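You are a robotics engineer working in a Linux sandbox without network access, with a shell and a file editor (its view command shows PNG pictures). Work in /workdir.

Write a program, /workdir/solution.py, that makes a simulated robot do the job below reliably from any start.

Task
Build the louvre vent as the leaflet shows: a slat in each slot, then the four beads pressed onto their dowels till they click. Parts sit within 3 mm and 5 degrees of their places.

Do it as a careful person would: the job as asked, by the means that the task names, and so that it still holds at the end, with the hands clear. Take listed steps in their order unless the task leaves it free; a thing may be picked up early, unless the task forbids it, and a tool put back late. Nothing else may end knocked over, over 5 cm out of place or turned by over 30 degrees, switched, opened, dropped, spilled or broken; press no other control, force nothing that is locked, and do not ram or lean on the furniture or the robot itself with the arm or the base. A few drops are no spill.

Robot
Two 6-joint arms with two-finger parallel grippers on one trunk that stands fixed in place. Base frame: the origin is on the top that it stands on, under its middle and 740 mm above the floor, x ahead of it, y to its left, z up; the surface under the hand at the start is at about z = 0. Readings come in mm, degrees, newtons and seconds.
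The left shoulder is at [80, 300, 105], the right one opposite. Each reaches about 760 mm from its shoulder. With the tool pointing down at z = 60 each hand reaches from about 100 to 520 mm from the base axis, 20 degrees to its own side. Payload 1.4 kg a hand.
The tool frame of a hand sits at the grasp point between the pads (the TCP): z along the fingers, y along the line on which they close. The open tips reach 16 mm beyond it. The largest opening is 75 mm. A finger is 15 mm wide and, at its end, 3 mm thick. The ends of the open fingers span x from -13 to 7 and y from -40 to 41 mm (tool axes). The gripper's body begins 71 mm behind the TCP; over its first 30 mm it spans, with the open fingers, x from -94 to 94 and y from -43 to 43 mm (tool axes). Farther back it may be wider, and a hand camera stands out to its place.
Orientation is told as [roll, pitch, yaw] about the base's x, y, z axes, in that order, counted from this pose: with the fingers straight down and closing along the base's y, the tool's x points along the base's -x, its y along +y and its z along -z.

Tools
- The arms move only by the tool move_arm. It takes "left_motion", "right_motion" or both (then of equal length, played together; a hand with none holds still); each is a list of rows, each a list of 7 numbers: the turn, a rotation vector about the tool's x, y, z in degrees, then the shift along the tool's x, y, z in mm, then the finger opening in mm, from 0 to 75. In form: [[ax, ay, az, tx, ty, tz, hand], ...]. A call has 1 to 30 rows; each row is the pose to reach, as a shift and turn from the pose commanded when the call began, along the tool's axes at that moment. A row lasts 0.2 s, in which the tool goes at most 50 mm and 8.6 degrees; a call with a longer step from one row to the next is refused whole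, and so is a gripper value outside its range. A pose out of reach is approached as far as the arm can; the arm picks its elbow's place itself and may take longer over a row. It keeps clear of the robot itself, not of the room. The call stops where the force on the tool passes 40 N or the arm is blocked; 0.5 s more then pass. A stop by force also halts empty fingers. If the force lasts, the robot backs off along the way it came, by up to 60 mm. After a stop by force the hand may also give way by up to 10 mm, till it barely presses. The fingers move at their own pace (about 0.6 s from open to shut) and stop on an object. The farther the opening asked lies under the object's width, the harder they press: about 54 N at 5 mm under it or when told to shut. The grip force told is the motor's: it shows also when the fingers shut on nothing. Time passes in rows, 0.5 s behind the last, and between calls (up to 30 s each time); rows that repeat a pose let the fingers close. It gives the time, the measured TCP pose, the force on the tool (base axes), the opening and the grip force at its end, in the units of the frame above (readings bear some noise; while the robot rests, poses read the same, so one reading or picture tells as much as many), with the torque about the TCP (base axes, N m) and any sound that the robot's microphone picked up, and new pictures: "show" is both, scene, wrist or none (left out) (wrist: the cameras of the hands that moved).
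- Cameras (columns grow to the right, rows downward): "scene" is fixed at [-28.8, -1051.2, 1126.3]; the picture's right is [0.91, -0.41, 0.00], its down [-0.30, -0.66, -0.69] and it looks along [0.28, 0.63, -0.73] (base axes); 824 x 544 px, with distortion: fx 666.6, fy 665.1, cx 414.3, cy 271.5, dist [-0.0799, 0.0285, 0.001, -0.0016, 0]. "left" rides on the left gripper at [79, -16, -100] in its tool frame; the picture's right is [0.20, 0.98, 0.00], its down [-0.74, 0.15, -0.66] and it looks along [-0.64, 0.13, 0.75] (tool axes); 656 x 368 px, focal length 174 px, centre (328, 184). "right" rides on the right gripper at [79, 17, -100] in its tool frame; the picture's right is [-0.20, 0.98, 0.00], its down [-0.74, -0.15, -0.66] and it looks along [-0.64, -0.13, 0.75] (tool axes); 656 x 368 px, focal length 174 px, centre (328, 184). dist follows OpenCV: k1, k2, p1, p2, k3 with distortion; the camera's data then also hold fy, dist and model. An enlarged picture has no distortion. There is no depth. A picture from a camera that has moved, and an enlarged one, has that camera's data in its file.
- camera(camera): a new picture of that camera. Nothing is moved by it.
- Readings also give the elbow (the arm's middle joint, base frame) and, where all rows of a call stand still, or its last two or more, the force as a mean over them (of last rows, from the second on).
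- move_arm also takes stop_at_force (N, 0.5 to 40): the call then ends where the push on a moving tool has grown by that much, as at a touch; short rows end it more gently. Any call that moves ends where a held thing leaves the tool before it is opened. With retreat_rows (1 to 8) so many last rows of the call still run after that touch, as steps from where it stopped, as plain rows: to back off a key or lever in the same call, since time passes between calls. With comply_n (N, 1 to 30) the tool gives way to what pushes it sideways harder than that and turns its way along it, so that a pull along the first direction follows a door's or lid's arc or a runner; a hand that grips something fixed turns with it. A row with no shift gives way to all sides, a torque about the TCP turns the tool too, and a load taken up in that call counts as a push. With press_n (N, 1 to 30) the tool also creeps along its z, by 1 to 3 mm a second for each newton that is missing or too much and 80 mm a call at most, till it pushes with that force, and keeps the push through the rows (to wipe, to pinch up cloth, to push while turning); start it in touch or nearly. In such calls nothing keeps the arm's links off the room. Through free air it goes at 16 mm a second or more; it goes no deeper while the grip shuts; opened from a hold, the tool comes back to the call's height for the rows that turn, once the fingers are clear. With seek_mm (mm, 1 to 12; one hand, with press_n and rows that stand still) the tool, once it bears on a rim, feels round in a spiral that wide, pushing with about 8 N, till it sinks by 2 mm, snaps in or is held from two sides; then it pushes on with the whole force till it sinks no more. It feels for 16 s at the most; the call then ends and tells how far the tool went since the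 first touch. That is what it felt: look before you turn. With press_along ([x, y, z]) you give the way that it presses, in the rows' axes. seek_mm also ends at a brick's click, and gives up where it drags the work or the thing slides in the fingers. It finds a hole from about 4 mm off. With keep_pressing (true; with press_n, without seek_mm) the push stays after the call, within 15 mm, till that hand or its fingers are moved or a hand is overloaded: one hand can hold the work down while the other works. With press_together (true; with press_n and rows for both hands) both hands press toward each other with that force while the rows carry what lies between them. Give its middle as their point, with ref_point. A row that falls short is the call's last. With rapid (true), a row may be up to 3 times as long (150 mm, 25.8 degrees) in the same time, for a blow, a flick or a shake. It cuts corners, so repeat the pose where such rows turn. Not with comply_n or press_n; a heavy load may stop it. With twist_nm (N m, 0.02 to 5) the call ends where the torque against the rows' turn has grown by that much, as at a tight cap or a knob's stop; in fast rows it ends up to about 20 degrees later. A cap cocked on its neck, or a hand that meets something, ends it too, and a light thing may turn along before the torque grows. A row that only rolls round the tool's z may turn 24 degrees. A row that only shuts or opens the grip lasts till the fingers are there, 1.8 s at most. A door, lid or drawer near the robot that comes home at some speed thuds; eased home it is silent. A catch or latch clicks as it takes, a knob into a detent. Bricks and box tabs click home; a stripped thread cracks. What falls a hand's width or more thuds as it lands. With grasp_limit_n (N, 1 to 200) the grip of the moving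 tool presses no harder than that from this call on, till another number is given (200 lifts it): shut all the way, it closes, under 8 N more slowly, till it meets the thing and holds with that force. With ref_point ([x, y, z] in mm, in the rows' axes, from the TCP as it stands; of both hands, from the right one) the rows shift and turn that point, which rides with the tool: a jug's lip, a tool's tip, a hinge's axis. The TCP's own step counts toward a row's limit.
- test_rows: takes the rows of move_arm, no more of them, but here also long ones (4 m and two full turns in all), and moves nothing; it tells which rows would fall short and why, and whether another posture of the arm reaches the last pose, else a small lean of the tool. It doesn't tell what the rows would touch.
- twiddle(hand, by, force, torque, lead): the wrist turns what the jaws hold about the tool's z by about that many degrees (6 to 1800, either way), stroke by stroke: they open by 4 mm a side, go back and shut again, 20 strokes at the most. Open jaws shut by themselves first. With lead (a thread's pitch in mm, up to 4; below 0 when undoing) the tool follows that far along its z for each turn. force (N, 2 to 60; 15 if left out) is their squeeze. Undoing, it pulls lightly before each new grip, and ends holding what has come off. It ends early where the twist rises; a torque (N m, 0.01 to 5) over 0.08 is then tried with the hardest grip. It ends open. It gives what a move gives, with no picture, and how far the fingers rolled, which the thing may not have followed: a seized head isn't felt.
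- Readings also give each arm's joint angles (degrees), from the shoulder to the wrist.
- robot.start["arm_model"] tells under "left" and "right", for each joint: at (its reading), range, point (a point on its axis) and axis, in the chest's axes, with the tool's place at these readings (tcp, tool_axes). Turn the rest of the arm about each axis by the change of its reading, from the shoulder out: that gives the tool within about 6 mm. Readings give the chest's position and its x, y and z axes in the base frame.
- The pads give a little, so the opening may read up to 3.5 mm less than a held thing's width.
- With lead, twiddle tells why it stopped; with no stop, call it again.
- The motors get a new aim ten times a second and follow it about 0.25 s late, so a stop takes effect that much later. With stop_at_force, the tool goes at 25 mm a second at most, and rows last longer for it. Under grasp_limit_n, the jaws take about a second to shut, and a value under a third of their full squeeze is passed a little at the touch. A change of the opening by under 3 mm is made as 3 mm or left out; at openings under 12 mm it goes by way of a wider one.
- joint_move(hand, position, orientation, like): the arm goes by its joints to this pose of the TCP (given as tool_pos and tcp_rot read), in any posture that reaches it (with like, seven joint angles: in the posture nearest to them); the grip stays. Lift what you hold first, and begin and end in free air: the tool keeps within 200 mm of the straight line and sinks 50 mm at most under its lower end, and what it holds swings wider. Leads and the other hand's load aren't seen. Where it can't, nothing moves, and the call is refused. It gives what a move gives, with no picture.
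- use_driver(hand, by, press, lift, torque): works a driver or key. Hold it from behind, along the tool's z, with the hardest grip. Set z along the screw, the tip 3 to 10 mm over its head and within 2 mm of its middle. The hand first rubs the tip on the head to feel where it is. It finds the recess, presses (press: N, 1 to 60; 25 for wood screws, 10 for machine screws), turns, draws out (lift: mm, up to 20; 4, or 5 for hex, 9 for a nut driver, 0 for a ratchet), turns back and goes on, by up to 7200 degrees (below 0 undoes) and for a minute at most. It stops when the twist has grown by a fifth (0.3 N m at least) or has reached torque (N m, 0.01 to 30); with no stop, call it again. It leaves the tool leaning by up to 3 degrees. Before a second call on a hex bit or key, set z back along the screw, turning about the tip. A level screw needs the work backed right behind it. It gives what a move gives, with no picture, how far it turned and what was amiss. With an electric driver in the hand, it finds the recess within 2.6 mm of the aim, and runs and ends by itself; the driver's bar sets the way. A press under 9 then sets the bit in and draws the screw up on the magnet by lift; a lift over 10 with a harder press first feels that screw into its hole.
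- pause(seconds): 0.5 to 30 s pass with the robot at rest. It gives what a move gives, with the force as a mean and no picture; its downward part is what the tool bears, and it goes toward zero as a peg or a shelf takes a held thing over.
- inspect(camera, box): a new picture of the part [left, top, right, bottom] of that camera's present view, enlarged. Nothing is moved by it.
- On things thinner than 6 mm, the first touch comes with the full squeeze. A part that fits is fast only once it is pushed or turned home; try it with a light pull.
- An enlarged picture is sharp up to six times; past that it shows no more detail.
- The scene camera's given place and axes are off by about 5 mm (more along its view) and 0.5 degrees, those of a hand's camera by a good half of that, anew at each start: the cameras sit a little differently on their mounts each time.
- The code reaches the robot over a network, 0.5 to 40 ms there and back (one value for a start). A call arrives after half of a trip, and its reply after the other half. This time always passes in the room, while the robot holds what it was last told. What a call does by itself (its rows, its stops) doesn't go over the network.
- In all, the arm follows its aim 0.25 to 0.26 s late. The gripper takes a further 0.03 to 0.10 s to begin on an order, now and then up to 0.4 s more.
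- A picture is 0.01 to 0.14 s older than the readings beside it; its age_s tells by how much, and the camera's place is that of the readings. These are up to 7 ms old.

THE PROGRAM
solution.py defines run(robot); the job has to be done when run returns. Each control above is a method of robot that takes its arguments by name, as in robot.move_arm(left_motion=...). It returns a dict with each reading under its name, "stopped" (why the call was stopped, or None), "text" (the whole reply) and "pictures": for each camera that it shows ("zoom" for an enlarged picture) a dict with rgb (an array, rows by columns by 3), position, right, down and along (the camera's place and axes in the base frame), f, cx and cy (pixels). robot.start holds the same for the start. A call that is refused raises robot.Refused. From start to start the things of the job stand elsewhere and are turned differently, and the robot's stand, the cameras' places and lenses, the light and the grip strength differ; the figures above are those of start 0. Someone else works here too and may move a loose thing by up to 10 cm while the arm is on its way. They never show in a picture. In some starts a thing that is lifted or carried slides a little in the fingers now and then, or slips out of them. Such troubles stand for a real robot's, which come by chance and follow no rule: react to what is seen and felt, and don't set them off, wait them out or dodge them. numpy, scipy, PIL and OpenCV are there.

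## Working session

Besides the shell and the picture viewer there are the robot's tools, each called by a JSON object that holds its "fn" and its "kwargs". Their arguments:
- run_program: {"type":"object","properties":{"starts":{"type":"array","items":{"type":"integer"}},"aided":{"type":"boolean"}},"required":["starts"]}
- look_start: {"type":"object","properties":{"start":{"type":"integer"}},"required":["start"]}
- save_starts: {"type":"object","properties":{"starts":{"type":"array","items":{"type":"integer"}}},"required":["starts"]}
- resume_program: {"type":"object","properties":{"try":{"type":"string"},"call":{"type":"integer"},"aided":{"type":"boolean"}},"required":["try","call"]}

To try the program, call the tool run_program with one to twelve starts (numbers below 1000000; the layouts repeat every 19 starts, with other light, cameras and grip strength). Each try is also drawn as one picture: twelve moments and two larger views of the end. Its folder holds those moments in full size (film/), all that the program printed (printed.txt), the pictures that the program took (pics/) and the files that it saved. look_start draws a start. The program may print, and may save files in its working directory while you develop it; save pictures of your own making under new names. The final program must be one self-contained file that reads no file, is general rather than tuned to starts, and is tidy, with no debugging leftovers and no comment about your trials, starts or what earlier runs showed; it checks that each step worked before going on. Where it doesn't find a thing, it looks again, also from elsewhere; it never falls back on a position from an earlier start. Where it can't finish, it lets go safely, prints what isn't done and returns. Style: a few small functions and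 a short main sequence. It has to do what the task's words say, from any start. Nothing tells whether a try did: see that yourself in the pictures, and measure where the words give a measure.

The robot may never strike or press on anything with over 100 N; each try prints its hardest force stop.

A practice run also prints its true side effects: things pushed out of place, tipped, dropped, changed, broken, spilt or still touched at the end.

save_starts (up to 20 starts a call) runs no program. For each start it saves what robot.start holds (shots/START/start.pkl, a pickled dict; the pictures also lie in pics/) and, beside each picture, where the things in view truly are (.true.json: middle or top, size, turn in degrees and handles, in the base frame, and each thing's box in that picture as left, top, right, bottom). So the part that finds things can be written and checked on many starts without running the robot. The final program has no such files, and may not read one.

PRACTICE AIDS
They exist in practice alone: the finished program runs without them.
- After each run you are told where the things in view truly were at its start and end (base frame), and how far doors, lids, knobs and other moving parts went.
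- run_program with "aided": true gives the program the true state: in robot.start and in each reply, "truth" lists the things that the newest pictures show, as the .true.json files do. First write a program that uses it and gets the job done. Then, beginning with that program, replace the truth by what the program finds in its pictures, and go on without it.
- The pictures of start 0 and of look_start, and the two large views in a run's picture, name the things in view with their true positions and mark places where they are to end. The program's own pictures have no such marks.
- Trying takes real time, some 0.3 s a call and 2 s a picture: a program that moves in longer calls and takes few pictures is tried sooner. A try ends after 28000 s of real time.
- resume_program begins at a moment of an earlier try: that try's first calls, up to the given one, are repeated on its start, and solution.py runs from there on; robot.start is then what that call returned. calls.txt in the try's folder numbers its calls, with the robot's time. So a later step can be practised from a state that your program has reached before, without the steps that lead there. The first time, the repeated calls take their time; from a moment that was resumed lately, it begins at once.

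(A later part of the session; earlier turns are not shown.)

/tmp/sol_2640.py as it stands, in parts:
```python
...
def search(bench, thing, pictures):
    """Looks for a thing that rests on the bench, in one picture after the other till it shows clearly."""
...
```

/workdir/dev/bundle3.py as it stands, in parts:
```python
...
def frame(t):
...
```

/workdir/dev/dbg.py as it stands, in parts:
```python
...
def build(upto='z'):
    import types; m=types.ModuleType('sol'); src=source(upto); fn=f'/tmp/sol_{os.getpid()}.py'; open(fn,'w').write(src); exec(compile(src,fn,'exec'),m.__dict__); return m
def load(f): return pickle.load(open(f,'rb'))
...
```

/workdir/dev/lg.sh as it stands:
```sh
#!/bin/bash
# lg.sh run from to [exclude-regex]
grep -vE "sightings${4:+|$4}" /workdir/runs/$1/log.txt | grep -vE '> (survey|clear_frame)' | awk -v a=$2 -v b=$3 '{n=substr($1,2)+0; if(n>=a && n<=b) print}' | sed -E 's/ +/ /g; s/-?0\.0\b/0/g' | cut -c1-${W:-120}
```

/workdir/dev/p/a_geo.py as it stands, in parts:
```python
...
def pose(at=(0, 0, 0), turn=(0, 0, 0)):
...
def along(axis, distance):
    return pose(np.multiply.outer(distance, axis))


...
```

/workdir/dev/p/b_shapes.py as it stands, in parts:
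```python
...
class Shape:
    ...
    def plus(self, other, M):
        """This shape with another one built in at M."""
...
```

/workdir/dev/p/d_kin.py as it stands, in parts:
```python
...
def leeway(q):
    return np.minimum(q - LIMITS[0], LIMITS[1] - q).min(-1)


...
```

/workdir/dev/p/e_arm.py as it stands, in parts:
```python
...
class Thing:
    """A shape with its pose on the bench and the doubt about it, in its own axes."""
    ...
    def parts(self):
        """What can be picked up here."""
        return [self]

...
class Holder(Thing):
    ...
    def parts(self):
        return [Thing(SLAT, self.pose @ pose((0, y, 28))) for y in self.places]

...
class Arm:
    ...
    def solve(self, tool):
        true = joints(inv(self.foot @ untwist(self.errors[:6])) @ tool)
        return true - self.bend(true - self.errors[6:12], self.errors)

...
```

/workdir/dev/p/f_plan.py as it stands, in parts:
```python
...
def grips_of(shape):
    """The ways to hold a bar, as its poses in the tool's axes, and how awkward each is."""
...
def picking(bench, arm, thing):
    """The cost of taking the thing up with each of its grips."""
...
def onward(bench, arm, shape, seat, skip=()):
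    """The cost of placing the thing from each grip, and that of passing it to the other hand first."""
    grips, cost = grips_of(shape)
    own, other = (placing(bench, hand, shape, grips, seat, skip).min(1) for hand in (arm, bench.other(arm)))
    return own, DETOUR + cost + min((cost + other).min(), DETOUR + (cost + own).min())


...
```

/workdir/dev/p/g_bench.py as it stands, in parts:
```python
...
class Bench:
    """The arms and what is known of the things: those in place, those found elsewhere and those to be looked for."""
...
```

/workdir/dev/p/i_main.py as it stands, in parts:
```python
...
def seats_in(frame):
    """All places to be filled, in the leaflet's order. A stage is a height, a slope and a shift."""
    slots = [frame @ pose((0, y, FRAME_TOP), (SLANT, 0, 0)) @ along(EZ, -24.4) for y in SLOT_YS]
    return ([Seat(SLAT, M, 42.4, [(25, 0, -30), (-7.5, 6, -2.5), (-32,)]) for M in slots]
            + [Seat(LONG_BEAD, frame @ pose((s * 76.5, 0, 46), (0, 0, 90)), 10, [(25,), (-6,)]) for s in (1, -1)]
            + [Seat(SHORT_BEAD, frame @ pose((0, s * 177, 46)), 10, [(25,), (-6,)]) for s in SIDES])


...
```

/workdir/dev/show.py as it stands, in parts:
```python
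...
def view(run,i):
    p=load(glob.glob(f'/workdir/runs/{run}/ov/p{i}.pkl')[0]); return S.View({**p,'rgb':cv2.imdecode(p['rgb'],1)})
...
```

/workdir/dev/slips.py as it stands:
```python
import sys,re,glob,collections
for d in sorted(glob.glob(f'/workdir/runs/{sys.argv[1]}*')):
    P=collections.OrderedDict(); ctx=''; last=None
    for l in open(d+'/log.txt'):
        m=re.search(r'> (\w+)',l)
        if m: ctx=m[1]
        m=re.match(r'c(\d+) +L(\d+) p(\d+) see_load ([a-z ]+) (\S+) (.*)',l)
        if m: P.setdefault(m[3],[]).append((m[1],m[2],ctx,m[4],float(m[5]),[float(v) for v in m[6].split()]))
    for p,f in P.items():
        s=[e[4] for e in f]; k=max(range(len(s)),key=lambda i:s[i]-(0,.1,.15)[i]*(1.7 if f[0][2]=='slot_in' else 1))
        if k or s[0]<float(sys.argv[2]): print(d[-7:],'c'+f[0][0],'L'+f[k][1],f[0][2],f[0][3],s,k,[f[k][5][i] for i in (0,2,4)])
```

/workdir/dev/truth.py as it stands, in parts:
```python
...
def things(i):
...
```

```bash
cd /workdir/dev; cat t7.py; echo ------; cat t8.py; echo -----; cat truth.py; ls ../shots | tr '\n' ' '
```

```text
from show import *
import re
def test(run,n):
    v,sh,M,doubt,hid,out=get(run,n)
    # tool pose in camera from nominal eye
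    side='left' if v.camera[1,3]>1e9 else None
    res=[]
    # pivot about a point 6.5 mm inside the top edge, under the fingers: take from the stored doubt's least-moved point
    for sw in (.6,12):
        g=GR
        own=S.carried(S.inv(g)@S.along(S.EZ,9)); d=own@S.spread(.6,.3,.6,.6,sw,.3)@own.T
        s,x,_=S.locate(v,sh,M,d,hid); res.append(f'{s:.2f} {x[4]:.1f}')
    return res
def eye(sign):
    E=S.pose((79,-16.5*sign,-100)); E[:3,:3]=S.Rotation.from_matrix(np.array([[.2*sign,.98,0],[-.74,.15*sign,-.66],[-.64,.13*sign,.75]]).T).as_matrix(); return E
for run in sys.argv[1:]:
    L=open(glob.glob(f'/workdir/runs/{run}*/log.txt')[0]).read().split('\n'); last=None; side=1; pid=None
    for l in L:
        m=re.search(r'> offer (\w+)',l)
        if m: side=1 if m[1]=='left' else -1
        m=re.search(r'L(\d+) p(\d+) see_load slat',l)
        if m and m[2]!=pid: last=m[1]; pid=m[2]
        if 'STOP' in l: print('stop',end=' ')
        if ('> sits' in l or 'TROUBLE offer' in l) and last:
            GR=eye(side)@get(run,last)[2]; print(run,last,side,'tilt %.0f'%np.degrees(np.arcsin(GR[0,2])),test(run,last),'sits' if 'sits' in l else 'fail',end=' ')
            i=L.index(l); print(re.sub(r' +',' ',' '.join(x[5:] for x in L[i+1:i+4] if 'see slat' in x))[:70] if 'sits' in l else '')
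------
from dbg import *
import truth
S=build(); globals().update({k:v for k,v in S.__dict__.items() if not k.startswith('__')})
class Rb: start=load('/workdir/shots/0/start.pkl')
b=Bench(Rb)
for a in b.arms: a.q=np.array([85.*a.sign,-8,105,78,0,0])
G,c0=grips_of(SLAT); tilt=np.degrees(np.arcsin(G[:,0,2])).round()
L=b.arms[0]
g=G[[i for i in range(len(G)) if np.allclose(twist(G[i])[3:],[0,-150,0],atol=1) and abs(G[i][0,3])<4][0]]
for up in (57,42,24,0):
    T=along(EZ,up)@pose((240,351,28),(0,0,-11))@inv(g); q=L.solve(T); ch=L.chain(q); pts=apply(T,hand_bulk(18,1)[1])
    sh,el=ch[0][:3,3],ch[1][:3,3]; t=((pts-sh)@(el-sh)/264**2).clip(0,1)
    print(up,q.round(),'base',norm(pts[pts[:,2]<130][:,:2]-(60,300),axis=1).min().round(),'upper',norm(pts-sh-t[:,None]*(el-sh),axis=1).min().round())
for fr in sorted(set(truth.FR.values())):
    F=Thing(FRAME,pose((*fr,0))); b.fixed=[F]; row=''
    for seat in seats_in(F.pose)[:9]:
        for a in b.arms:
            c=placing(b,a,SLAT,G,seat).min(1); ok=np.isfinite(c); k=np.argmin(c+c0+(tilt/15)**2)
            row+=(f'{tilt[k]:3.0f}' if ok.any() else '  x')+('/' if a.sign>0 else ' |')
        F.shape=F.shape.plus(SLAT,inv(F.pose)@seat.pose)
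    print(f'{fr[0]},{fr[1]:4d}',row)
-----
import json,numpy as np
FR={0:(330,-150),1:(235,-150),2:(285,0),3:(340,150),4:(285,-100),5:(335,-250),6:(335,250),7:(335,-50),8:(335,-50),9:(335,-50),10:(325,-50),11:(335,-100),12:(285,-200),13:(285,-100),14:(335,-50),15:(335,-70),16:(285,-50),17:(325,-50),18:(285,-100)}
def things(i):
    th={}
    for c in ['scene','left','right']:
        for t in json.load(open(f'/workdir/shots/{i%19}/pics/000_{c}.true.json'))['things']: th[(t['name'],tuple(t['centre']))]=t
    out={}
    for t in th.values():
        n=t['name']; x,y,z=t['centre']; yaw=t['yaw']+(0 if n=='long bead' else 90)
        if n=='slat holder': n='holder%d'%(5 if t['size'][0]>180 else 4)
        if n=='leaflet': x-=96*np.cos(np.radians(yaw)); y-=96*np.sin(np.radians(yaw))
        out.setdefault(n,[]).append((x,y,yaw))
    out['frame']=[(*FR[i%19],0)]
    out.setdefault('leaflet',[(FR[i%19][0]+236,FR[i%19][1],0)])
    return out
0 1 10 11 12 13 14 15 16 17 18 2 3 4 5 6 7 8 9 
```

```bash
cd /workdir/dev; cat > feas.py <<'E'
import os; os.environ['OMP_NUM_THREADS']='1'
from dbg import *
import truth
S=build(); globals().update({k:v for k,v in S.__dict__.items() if not k.startswith('__')})
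class Rb: start=load('/workdir/shots/0/start.pkl')
def world(i,rng=None):
    b=Bench(Rb); th=truth.things(i); P=lambda t,z=0: pose((t[0],t[1],z),(0,0,t[2]))
    for a in b.arms:
        a.q=a.aim=np.array([85.*a.sign,-8,105,78,0,0])
        if rng: a.errors=np.r_[np.zeros(6),rng.normal(size=6)*1.8,rng.normal(size=6)*3,np.zeros(6)]
    b.frame=Thing(FRAME,P(th['frame'][0])); b.fixed=[b.frame,Thing(LEAFLET,P(th['leaflet'][0]))]
    for n in (5,4):
        for t in th.get(f'holder{n}',[]): h=Holder(n); h.pose=P(t); b.loose.append(h)
    for n,sh in (('long bead',LONG_BEAD),('short bead',SHORT_BEAD)):
        b.loose+=[Thing(sh,P(t,6)) for t in th.get(n,[])]
    return b
if __name__=='__main__':
    rng=np.random.default_rng(1); N=8
    for i in map(int,sys.argv[1:]):
        R=[]
        for k in range(N):
            b=world(i,rng); parts=[p for t in b.loose for p in t.parts()]
            R.append([min(picking(b,a,p).min() for a in b.arms) for p in parts])
        R=np.array(R)
        print(i,len(parts),[(p.shape.name,p.pose[:2,3].round().tolist(),int(np.isinf(r).sum()),round(np.median(r),1)) for p,r in zip(parts,R.T) if np.isinf(r).any() or np.median(r)>3],flush=True)
E
(python3 feas.py 0 1 2 3 4 5 6 7 8 9 > /tmp/f1 &  python3 feas.py 10 11 12 13 14 15 16 17 18 > /tmp/f2; wait); cat /tmp/f1 /tmp/f2
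```

```text
0 13 []
1 13 []
2 13 []
3 13 []
4 13 [('slat', [188.0, 273.0], 4, np.float64(inf)), ('slat', [192.0, 315.0], 4, np.float64(inf)), ('slat', [197.0, 357.0], 0, np.float64(3.3))]
5 13 []
6 13 []
7 13 []
8 13 []
9 13 []
10 13 []
11 13 []
12 13 []
13 13 []
14 13 [('slat', [189.0, -295.0], 3, np.float64(5.6))]
15 13 []
16 13 [('slat', [185.0, -339.0], 8, np.float64(inf))]
17 13 []
18 13 []
```

```bash
cd /workdir/dev; cat > t11.py <<'E'
from feas import *
rng=np.random.default_rng(1)
for k in range(8):
    b=world(5,rng); seats=seats_in(b.frame.pose)
    for s in seats[:10]: b.frame.shape=b.frame.shape.plus(s.shape,inv(b.frame.pose)@s.pose)
    p=[t for t in b.loose if t.shape is LONG_BEAD and t.pose[0,3]>500][0]
    b.loose=[t for t in b.loose if t is p or t.shape is SHORT_BEAD]
    p.pose[0,3]+=2
    b.fixed[1].pose[0,3]=571
    a=b.arms[1]; own,det=onward(b,a,LONG_BEAD,seats[10],[p]); pk=picking(b,a,p)
    print(round(pk.min(),1),np.isfinite(pk).sum(),round(own.min(),1),round(det.min(),1), leeway(a.solve(along(EZ,[0,42])@p.pose@inv(grips_of(LONG_BEAD)[0][pk.argmin()]))))
E
python3 t11.py; W=150 ./lg.sh 021_start5 455 508 'see frame|see_load'
```

```text
1.9 31 0.5 7.7 [18.69  9.28]
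2.0 29 0.5 7.7 [17.81  8.4 ]
2.4 19 0.5 7.7 [15.62  6.21]
2.0 28 0.5 7.7 [17.61  8.2 ]
2.0 29 0.5 7.7 [17.87  8.46]
2.3 22 0.5 7.7 [16.09  6.68]
2.0 28 0.5 7.7 [17.62  8.21]
1.4 39 0.5 7.7 [22.77 13.36]
c455 = misfit [[-0.8,-0.8],[0.2,-0.2],[-0.9,-1.1]]
c457 > drive_home right slat@[341, -112, 28] seat slat@[342, -107, 20] 0 t762
c459 L296 p128 see slat 0.86 0 0.3 -1.2 1.6 0.1 0
c459 = misfit [[0,0],[0.8,0.8],[0.9,0.7]]
c459 > fill seat long bead@[418, -245, 46] t765
c459 > take seat long bead@[418, -245, 46] t765
c459 = plan_pick right long bead@[483, -144, 6] long bead@[483, -144, 6] [-45, 0, 21, 0, -170, 0]
c461 L297 p129 see long bead 0.95 -2.4 0.3 0.3 0 0.1 0.1
c461 = plan_pick right long bead@[483, -146, 6] long bead@[483, -146, 6] [-44, 0, 5, 179, 0, 16]
c465 L298 p130 see long bead 0.95 1.1 0.2 1.5 -0.2 -0.1 0.2
c471 > offer right seat long bead@[418, -245, 46] t782
c473 = misfit [[-1.5,-1.5],[0.4,0.3],[0.4,-0.2]]
c473 > peg_on right seat long bead@[418, -245, 46] t786
c475 = misfit [[-0.9,-0.9],[-0.2,0.9],[-0.3,-1.9]]
c478 = misfit [[0.6,0.6],[-1.2,-1.1],[1.9,1.6]]
c481 = misfit [[1.0,1.0],[1.5,1.6],[-1.1,-0.9]]
c483 = misfit [[-1.1,-1.1],[-1.1,-0.5],[-0.2,-0.3]]
c485 = misfit [[0.1,0.1],[-0.9,-0.8],[1.0,0.9]]
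c496 = misfit [[-0.2,-0.2],[0.6,0],[-1.3,-1.9]]
c498 > drive_home right long bead@[418, -245, 48] seat long bead@[418, -245, 46] 0 t819
c500 L315 p139 see long bead 0.88 -0.2 0.1 -0.5 -0.3 0 -0.2
c500 = misfit [[-0.2,-0.2],[0.4,-0.3],[1.5,1.5]]
c500 > press [418, -245, 53, 0, 0, 90] 1 25 t823
c504 STOP stopped in row 13 (right hand): the force on the tool changed by as much as was asked; the commanded pose now 
c504 TXT heard: snap
c507 L318 p141 see long bead 0.91 -0.1 -0.2 -2.0 -0.5 -0.1 -0.1
c507 = misfit [[-0.1,-0.1],[0,-0.4],[-0.2,0.2]]
c507 > fill seat long bead@[265, -245, 46] t831
c507 > take seat long bead@[265, -245, 46] t831
c507 !! TROUBLE plan_pick no long bead can be reached
c507 PRINT Trying again: no long bead can be reached
c507 > take seat long bead@[265, -245, 46] t832
c507 !! TROUBLE plan_pick no long bead can be reached
c507 PRINT Trying again: no long bead can be reached
c507 > take seat long bead@[265, -245, 46] t832
c507 !! TROUBLE plan_pick no long bead can be reached
c507 PRINT Trying again: no long bead can be reached
c507 > take seat long bead@[265, -245, 46] t832
c507 !! TROUBLE plan_pick no long bead can be reached
c507 PRINT Trying again: no long bead can be reached
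c507 > take seat long bead@[265, -245, 46] t833
c507 !! TROUBLE plan_pick no long bead can be reached
c507 PRINT Trying again: no long bead can be reached
c507 > take seat long bead@[265, -245, 46] t833
c507 !! TROUBLE plan_pick no long bead can be reached
c507 PRINT Trying again: no long bead can be reached
c507 > take seat long bead@[265, -245, 46] t834
c507 !! TROUBLE plan_pick no long bead can be reached
c507 PRINT Stopped, as no long bead can be reached. Not done: long bead 2, short bead 1, short bead 2
c507 > wind_up t834
```

```bash
cd /workdir/dev; W=130 ./lg.sh 021_start13 196 300 'NOTHING' | grep -v "> slot_in" | head -75
```

```text
c199 L372 p68 see_load slat 0.67 0.3 -0.1 0 0 0 0
c199 L373 p68 see_load slat 0.80 -1.7 0 0.2 0.2 5.3 -0.1
c199 L374 p68 see frame 0.91 0.1 0.3 0.2 0.1 0 -0.1
c199 = misfit [[0.5,0.5],[-0.4,-0.4],[-1.0,-0.7]]
c201 > drive_home right slat@[283, -141, 28] seat slat@[283, -135, 20] 0 t442
c203 L375 p69 see frame 0.93 0.1 0.3 0.5 0 -0.1 0
c203 L376 p69 see slat 0.87 0 0.4 -1.3 2.4 0.2 0
c203 = misfit [[-0.1,-0.1],[1.2,1.1],[1.0,0.6]]
c203 > fill seat slat@[283, -101, 20] t445
c203 > take seat slat@[283, -101, 20] t445
c203 = plan_pick left holder@[256, 254, 0] slat@[242, 171, 28] [0, 0, 21, 0, 180, 0]
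c208 L377 p70 see holder 0.92 0.2 -1.5 1.0 0.3 0 0
c208 = plan_pick left holder@[255, 251, 0] slat@[242, 168, 28] [0, 0, 21, 0, 180, 0]
c211 L378 p71 see holder 0.94 0.3 -0.9 -0.5 0 -0.1 -0.1
c217 L379 p72 see_load slat 0.85 -0.5 0 0 -0.1 0.3 -0.1
c217 > hand_over left seat slat@[283, -101, 20] t463
c217 = plan_meeting [240, 0, 210, -90, 0, 0] [0, 0, 21, 0, 0, -180]
c220 L380 p73 see_load slat 0.85 -0.5 -0.1 0.1 -0.3 0.2 -0.1
c223 L381 p74 see slat 0.79 -0.6 -0.7 0.6 1.8 -0.5 -0.6
c225 L382 p75 see slat 0.78 -0.1 -0.1 0.2 0.2 0.2 -0.2
c234 L383 p76 see_load slat 0.81 -0.2 -0.3 0.2 0.1 0 0.1
c234 > offer right seat slat@[283, -101, 20] t494
c237 L384 p77 see_load slat 0.61 0.2 0.1 0 0 0 0
c237 L385 p77 see_load slat 0.61 0.2 0.1 0 0 -0.2 0
c237 L386 p77 see_load slat 0.86 0.4 -0.1 -5.5 -0.5 -1.4 0
c237 L387 p77 see frame 0.94 0.7 1.2 0.4 0.3 -0.1 0
c237 = misfit [[0.2,0.2],[-1.2,-1.2],[-6.7,-4.0]]
c239 L388 p78 see frame 0.92 -0.4 0.2 0 0 0 0
c239 = misfit [[1.0,1.0],[-0.7,-0.7],[0,0.1]]
c241 L389 p79 see frame 0.92 0 0.2 -0.4 0 0 0
c241 = misfit [[-0.6,-0.6],[-0.7,-0.3],[-1.2,-0.9]]
c243 L390 p80 see frame 0.90 -0.1 0.4 0 0.1 0 0
c243 = misfit [[1.0,1.0],[1.2,1.5],[-0.8,-0.1]]
c245 L391 p81 see frame 0.94 0 -0.4 0.1 0 0 -0.1
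c245 = misfit [[-0.4,-0.4],[-0.3,-0.1],[-0.3,-0.4]]
c256 L392 p82 see_load slat 0.52 0 -0.1 0 -0.1 0 0.1
c256 L393 p82 see_load slat 0.73 -2.0 0 0.1 0.2 6.6 0
c256 L394 p82 see_load slat 0.71 -0.9 0.1 2.7 0.3 4.2 0
c256 L395 p82 see frame 0.94 0.1 0.8 -0.1 0.2 0 -0.1
c256 = misfit [[-4.2,-4.9],[-0.2,0],[6.4,-6.5]]
c257 !! TROUBLE offer the slat didn't go in
c257 PRINT Trying again: the slat didn't go in
c257 > offer right seat slat@[283, -101, 20] t521
c259 L396 p83 see_load slat 0.50 0.1 0.1 -0.1 -0.1 -0.1 -0.1
c259 L397 p83 see_load slat 0.86 2.1 -0.1 -0.1 -0.3 -6.9 0
c259 L398 p83 see frame 0.93 0.5 -0.2 -0.2 0 0 -0.1
c259 = misfit [[4.3,3.5],[0.1,0.2],[-6.9,7.0]]
c261 L399 p84 see frame 0.92 -0.2 0.5 0.2 0.1 0 0
c261 = misfit [[0.1,0.1],[0.5,0.5],[-0.5,0.3]]
c263 L400 p85 see frame 0.93 -0.3 0 0 0 0 0
c263 = misfit [[0.1,0.1],[-0.3,-0.2],[-0.6,-0.4]]
c265 L401 p86 see frame 0.89 -0.1 0.1 -0.1 0 0 0
c265 = misfit [[-0.2,-0.2],[0.9,1.3],[-0.6,-0.4]]
c267 L402 p87 see frame 0.91 0 -0.1 -0.1 0 0 0
c267 = misfit [[-0.5,-0.5],[0.2,-0.1],[0.3,0.3]]
c278 L403 p88 see_load slat 0.55 0 0 0 -0.1 0 0
c278 L404 p88 see_load slat 0.73 -2.4 0.1 0.1 0.2 7.7 0
c278 L405 p88 see_load slat 0.76 5.9 0.2 1.5 0.3 6.0 0
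c278 L406 p88 see frame 0.94 0 0.7 0.1 0.1 0 0
c278 = misfit [[-4.7,-5.7],[-0.1,0],[8.0,-7.5]]
c279 !! TROUBLE offer the slat didn't go in
c279 PRINT Trying again: the slat didn't go in
c279 > offer right seat slat@[283, -101, 20] t544
c281 L407 p89 see_load slat 0.50 0.1 0.1 0 0 0 -0.1
c281 L408 p89 see_load slat 0.86 2.5 -0.1 -0.1 -0.3 -7.9 0
c281 L409 p89 see frame 0.95 0.6 -0.2 0 0 -0.1 0
c281 = misfit [[5.0,4.0],[0,-0.1],[-7.9,7.8]]
c283 L410 p90 see frame 0.94 -0.5 0.6 0.2 0.1 0.1 0
c283 = misfit [[0.6,0.6],[-0.6,0.4],[-1.3,-0.7]]
c285 L411 p91 see frame 0.90 0.2 -0.5 -0.4 -0.1 0 0
c285 = misfit [[0.1,0.1],[-0.1,0.1],[-1.0,-0.8]]
c287 L412 p92 see frame 0.90 0.1 -0.2 -0.2 -0.1 0 0
c287 = misfit [[0.3,0.3],[-0.3,-0.2],[-1.0,-1.3]]
c298 L413 p93 see_load slat 0.54 0 0 0 0 0 0
c298 L414 p93 see_load slat 0.74 -2.4 0.1 0.1 0.2 7.5 0
```

```bash
cd /workdir/dev; K=1.6 C="(100,0,620,330)" python3 show.py 021_start13 383 384+386 p77 392+393 p82 397
```

```text
(no output)
```

View /workdir/v/a.png

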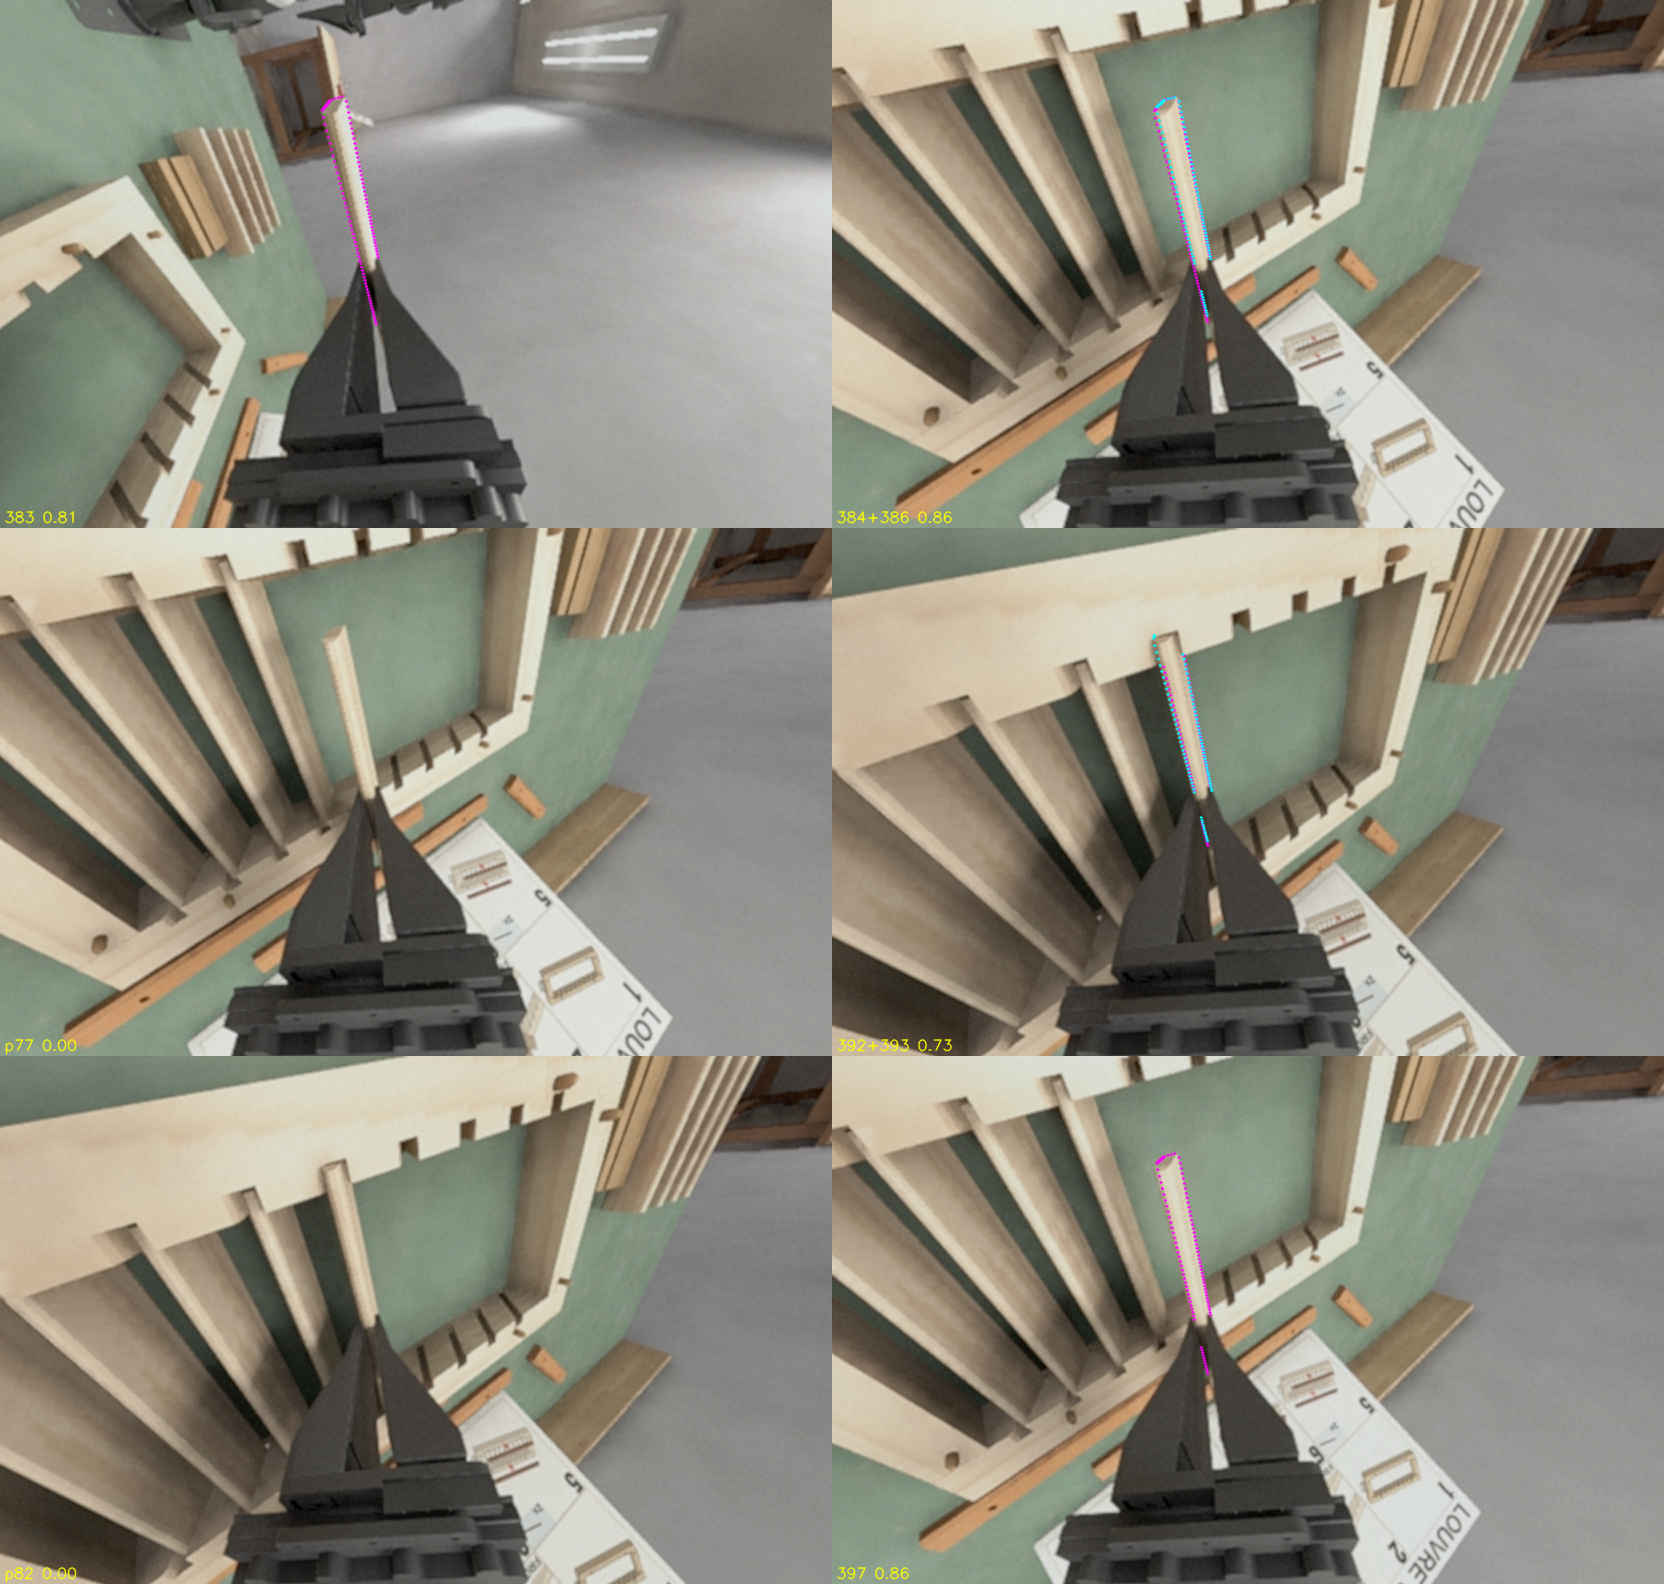

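```bash
cd /workdir/dev; python3 slips.py 021 .0 | grep bead | cut -c1-120; python3 - <<'E'
from show import *
for i in (1,2,3,4,77):
    v=view('021_start13',i); print(i,v.size,v.f,v.centre)
E
W=130 ./lg.sh 021_start11 125 190 'see frame' | head -50
```

```text
start11 c994 L2045 offer long bead [0.47, 0.48, 0.67] 2 [-2.5, 2.9, 1.1]
start11 c997 L2049 peg_on long bead [0.49, 0.52, 0.83] 2 [2.8, -2.1, -1.5]
start12 c454 L254 take long bead [0.76, 0.9] 1 [-1.2, -0.6, 1.0]
_start9 c584 L536 take short bead [0.64, 0.64, 0.93] 2 [-3.7, 0.6, 0.3]
1 [656 368] 173.5 [328. 184.]
2 [656 368] 173.5 [328. 184.]
3 [656 368] 347.1 [328. 108.]
4 [656 368] 347.1 [328. 108.]
77 [656 368] 173.5 [328. 184.]
c125 L535 p47 see_load slat 0.57 -0.2 -0.1 0 -0.1 0 0.1
c125 L536 p47 see_load slat 0.73 -1.2 0.1 -3.6 0.2 4.2 0
c125 L537 p47 see_load slat 0.80 -1.1 0 0.6 0.1 -1.5 0
c125 = misfit [[-0.9,-0.9],[0.1,0.1],[-1.2,1.8]]
c125 > slot_in right seat slat@[344, -200, 20] t420
c127 = misfit [[-0.7,-0.7],[-0.8,-1.3],[0,0.1]]
c129 = misfit [[-0.2,-0.2],[0,0.1],[-0.2,0.1]]
c131 = misfit [[-2.4,-2.4],[-1.0,-1.4],[-1.7,-2.0]]
c133 = misfit [[-1.5,-1.5],[-0.9,-1.6],[-1.6,-2.3]]
c135 = misfit [[-1.2,-1.2],[1.0,0.6],[0.1,0.1]]
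c146 L544 p53 see_load slat 0.39 0 0 0 0 0 0
c146 L545 p53 see_load slat 0.41 -0.2 0 -0.7 0 0.9 0
c146 L546 p53 see_load slat 0.44 -0.2 0 -1.5 0.1 1.0 0
c147 !! TROUBLE offer the slat doesn't show in the hand
c147 PRINT Trying again: the slat doesn't show in the hand
c147 > offer right seat slat@[344, -200, 20] t438
c149 L547 p54 see_load slat 0.82 -0.1 0.1 -0.1 0.1 0 0
c149 = misfit [[0.1,0.1],[-0.1,-0.3],[0.5,0.7]]
c149 > slot_in right seat slat@[344, -200, 20] t440
c151 = misfit [[-0.2,-0.2],[0.2,-0.4],[-0.1,-0.4]]
c153 = misfit [[-0.4,-0.4],[-0.8,-0.9],[-0.2,-0.1]]
c155 = misfit [[-0.7,-0.7],[-0.6,-0.8],[-0.4,-0.3]]
c166 L552 p58 see_load slat 0.42 0 0 0 0 0 0
c166 L553 p58 see_load slat 0.42 -0.1 0 -0.2 0 0.3 0
c166 L554 p58 see_load slat 0.44 -0.2 0 -1.5 0.1 0.7 0
c166 = misfit [[0,0],[-0.2,-0.1],[-1.0,-0.8]]
c168 > drive_home right slat@[344, -206, 28] seat slat@[344, -200, 20] 0 t455
c170 L557 p59 see slat 0.88 0 0.4 -1.5 2.4 0.1 0
c170 = misfit [[0,0],[1.2,1.2],[0.7,0.4]]
c170 > fill seat slat@[344, -166, 20] t459
c170 > take seat slat@[344, -166, 20] t459
c170 = plan_pick right holder@[201, -360, 0] slat@[205, -340, 28] [-1, 0, 21, 0, 170, 0]
c172 L558 p60 see holder 0.50 -1.3 1.2 0.6 0 0.1 0.1
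c172 = plan_pick right holder@[200, -359, 0] slat@[212, -297, 28] [-2, 0, 21, 0, 160, 0]
c175 L559 p61 see holder 0.57 1.4 1.3 -0.2 0.1 -0.2 0.1
c182 !! TROUBLE take the holder couldn't be gripped
c182 PRINT Trying again: the holder couldn't be gripped
c182 > overview t470
c184 > overview [203.4,-358.0] t476
c187 > overview 250 -600 t487
c190 > overview 250 600 t498
```

```bash
cd /workdir/dev; K=1.25 python3 show.py 021_start11 544 p53 558 559
```

```text
(no output)
```

View /workdir/v/a.png

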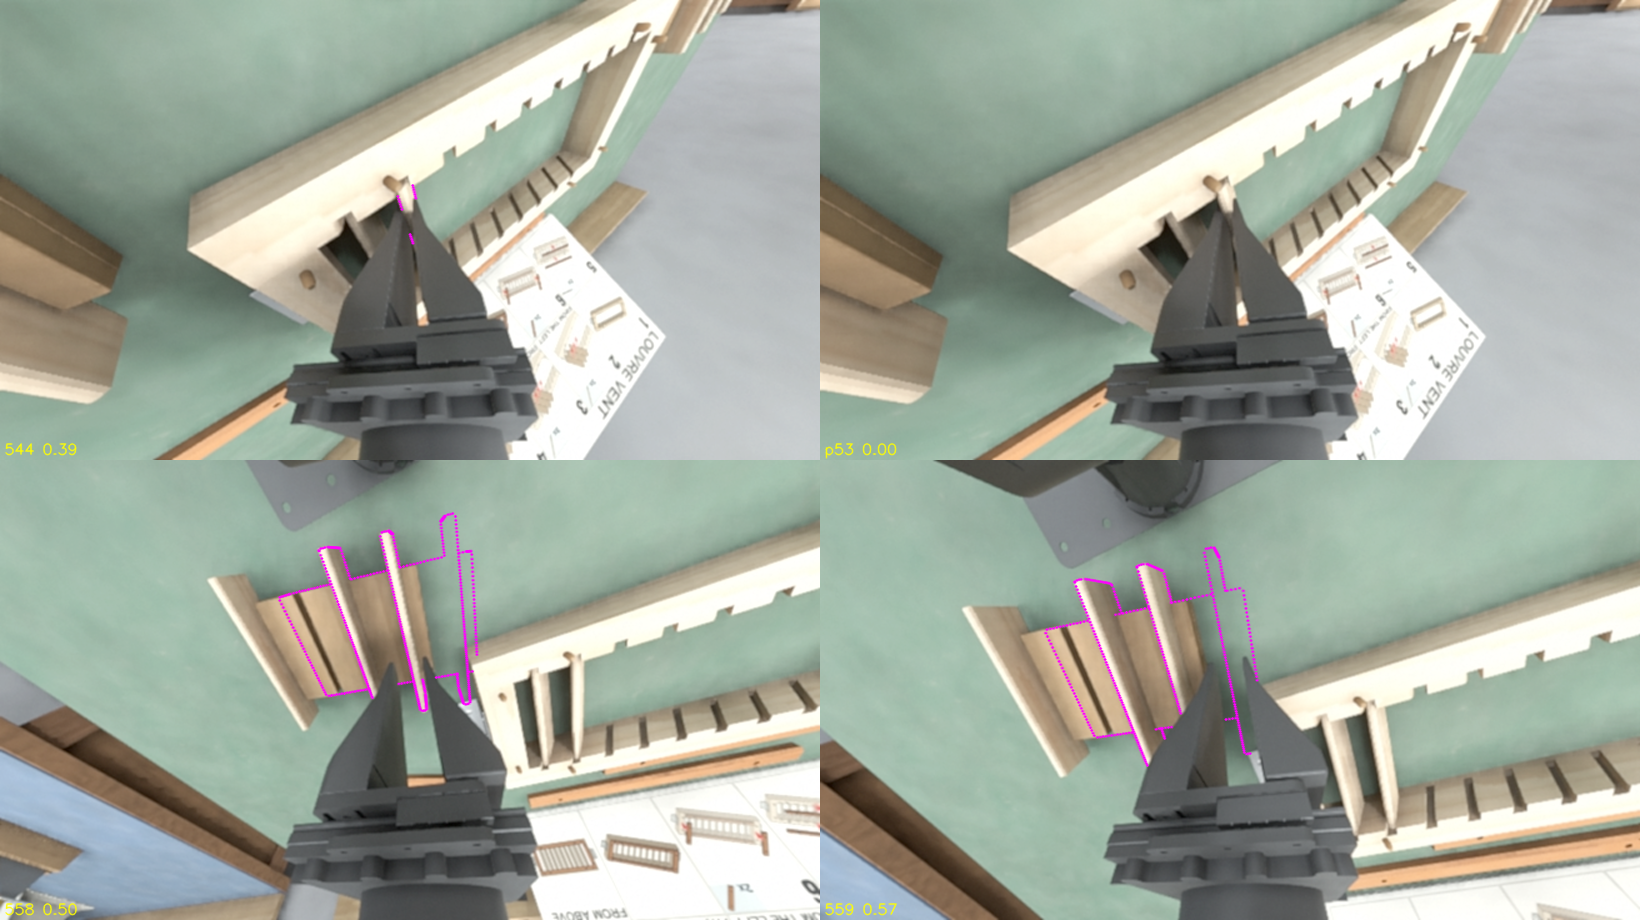

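```bash
cd /workdir/dev; grep -E "sightings holder|overview|see holder" ../runs/021_start11/log.txt | sed -E 's/ +/ /g' | cut -c1-100 | head -50
```

```text
c6 > overview t10
c23 > overview t53
c26 L25 p12 sightings holder 0.95 -1.7 -0.9 0.3 -0.1 -0.0 -0.0 @ [254. 222.]
c26 L26 p12 sightings holder 0.77 1.5 -0.6 0.4 -0.1 -0.0 -0.0 @ [260. 180.]
c26 L27 p12 sightings holder 0.71 4.4 -0.2 0.2 -0.0 0.0 -0.0 @ [239. 261.]
c26 L32 p12 sightings holder 0.95 -1.7 -0.9 0.3 -0.1 -0.0 -0.0 @ [254. 222.]
c26 L41 p12 sightings holder 0.75 -1.9 -1.5 0.6 -0.1 0.0 -0.9 @ [ 206. -357.]
c26 > overview [203.9,-358.1] t71
c29 L53 p13 sightings holder 0.91 -0.1 -0.6 2.6 -0.3 -0.0 -0.6 @ [ 185. -386.]
c29 L60 p13 sightings holder 0.91 -6.3 1.3 2.5 -0.3 -0.0 -0.6 @ [ 191. -389.]
c29 L69 p14 sightings holder 0.71 -1.7 -1.4 0.6 -0.1 0.0 -1.0 @ [ 206. -357.]
c29 > overview 250 -600 t98
c32 L82 p15 sightings holder 0.94 -1.9 0.3 -0.0 -0.5 0.0 1.8 @ [ 195. -392.]
c32 L91 p15 sightings holder 0.95 -4.1 12.0 0.3 -0.6 0.1 -0.7 @ [ 194. -404.]
c32 L97 p16 sightings holder 0.71 -1.9 -1.5 0.6 -0.1 0.0 -0.9 @ [ 206. -357.]
c32 > overview 250 600 t125
c36 L125 p18 sightings holder 0.76 -1.8 -1.5 0.6 -0.1 0.0 -0.9 @ [ 206. -357.]
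c36 > overview 300 -120 t149
c41 L137 p19 sightings holder 0.90 -2.1 -3.3 0.5 -0.2 -0.0 1.8 @ [ 174. -390.]
c41 L151 p20 sightings holder 0.76 -3.6 -1.6 0.3 -0.0 -0.0 -0.7 @ [ 200. -399.]
c41 L152 p20 sightings holder 0.71 -1.7 -1.6 0.7 -0.0 0.0 -1.0 @ [ 206. -357.]
c41 > overview 300 120 t177
c47 L181 p22 sightings holder 0.75 -1.8 -1.5 0.6 -0.1 0.0 -0.9 @ [ 206. -357.]
c47 > overview 480 -400 t197
c52 > overview 480 400 t227
c56 L237 p26 sightings holder 0.76 -1.9 -1.5 0.6 -0.1 -0.0 -0.9 @ [ 206. -357.]
c56 > overview 300 -380 t249
c60 L249 p27 sightings holder 0.90 -1.4 0.2 3.1 -0.3 -0.1 -0.8 @ [ 182. -392.]
c60 L258 p27 sightings holder 0.90 -4.8 2.7 3.1 -0.3 -0.1 -0.8 @ [ 185. -395.]
c60 L263 p28 sightings holder 0.73 0.3 2.0 -1.5 -0.1 -0.0 -0.5 @ [ 194. -396.]
c60 L265 p28 sightings holder 0.72 -1.9 -1.5 0.7 -0.1 -0.0 -0.9 @ [ 206. -357.]
c60 > overview 300 380 t269
c64 L293 p30 sightings holder 0.77 -1.8 -1.5 0.6 -0.1 0.0 -0.9 @ [ 206. -357.]
c64 > overview 480 -120 t288
c68 L319 p32 sightings holder 0.74 -1.8 -1.5 0.7 -0.1 0.0 -0.9 @ [ 206. -357.]
c68 > overview 480 120 t306
c73 L346 p34 sightings holder 0.77 -1.8 -1.5 0.6 -0.1 0.0 -0.9 @ [ 206. -357.]
c77 L515 p35 see holder 0.64 -4.4 -4.2 1.7 -0.3 0.1 0.5
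c80 L516 p36 see holder 0.66 1.9 -0.8 -0.8 -0.2 -0.0 0.1
c111 L530 p44 see holder 0.50 2.5 1.8 -0.4 0.1 0.2 1.5
c114 L531 p45 see holder 0.85 -1.9 3.7 6.0 1.1 -0.6 -1.3
c172 L558 p60 see holder 0.50 -1.3 1.2 0.6 0.0 0.1 0.1
c175 L559 p61 see holder 0.57 1.4 1.3 -0.2 0.1 -0.2 0.1
c182 > overview t470
c184 > overview [203.4,-358.0] t476
c187 > overview 250 -600 t487
c190 L610 p65 sightings holder 0.70 -4.7 14.1 0.5 -0.2 0.1 0.1 @ [ 194. -407.]
c190 > overview 250 600 t498
c194 > overview 300 -120 t512
c199 > overview 300 120 t529
```

```bash
cd /workdir/dev; K=.8 python3 show.py 021_start11 53 91 137 249 41; python3 - <<'E'
import re,glob,collections,numpy as np
D=collections.defaultdict(list)
for f in glob.glob('/workdir/runs/02[01]*/log.txt'):
    ctx=''
    for l in open(f):
        m=re.search(r'> (\w+)',l)
        if m: ctx=m[1]
        m=re.search(r'L\d+ p\d+ see ([a-z ]+) (\S+)',l)
        if m and 'start11' not in f: D[m[1],ctx].append(float(m[2]))
for k,v in sorted(D.items()): print(k,len(v),np.round(np.sort(v)[:7],2),np.median(v))
E
```

```text
('frame', 'calibrate') 112 [0.61 0.62 0.68 0.69 0.69 0.7  0.7 ] 0.96
('frame', 'drive_home') 119 [0.77 0.78 0.78 0.78 0.8  0.8  0.8 ] 0.94
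('frame', 'offer') 141 [0.74 0.76 0.76 0.76 0.76 0.77 0.79] 0.94
('frame', 'peg_on') 153 [0.69 0.7  0.71 0.71 0.71 0.72 0.72] 0.82
('frame', 'press') 72 [0.71 0.74 0.74 0.76 0.77 0.77 0.77] 0.86
('frame', 'slot_in') 489 [0.77 0.77 0.78 0.78 0.79 0.79 0.8 ] 0.94
('holder', 'take') 190 [0.84 0.85 0.85 0.85 0.86 0.86 0.87] 0.93
('long bead', 'drive_home') 15 [0.67 0.73 0.76 0.79 0.81 0.83 0.87] 0.88
('long bead', 'press') 16 [0.68 0.71 0.72 0.75 0.76 0.85 0.86] 0.89
('long bead', 'take') 34 [0.88 0.89 0.89 0.9  0.9  0.9  0.93] 0.95
('short bead', 'drive_home') 14 [0.75 0.77 0.78 0.79 0.79 0.8  0.8 ] 0.8
('short bead', 'press') 14 [0.66 0.71 0.73 0.76 0.8  0.81 0.82] 0.825
('short bead', 'take') 28 [0.78 0.84 0.86 0.88 0.89 0.89 0.89] 0.915
('slat', 'drive_home') 90 [0.25 0.81 0.83 0.84 0.84 0.85 0.85] 0.87
('slat', 'hand_over') 132 [0.42 0.45 0.49 0.58 0.68 0.69 0.7 ] 0.855
('slat', 'press') 6 [0.84 0.87 0.87 0.87 0.88 0.89] 0.87
```

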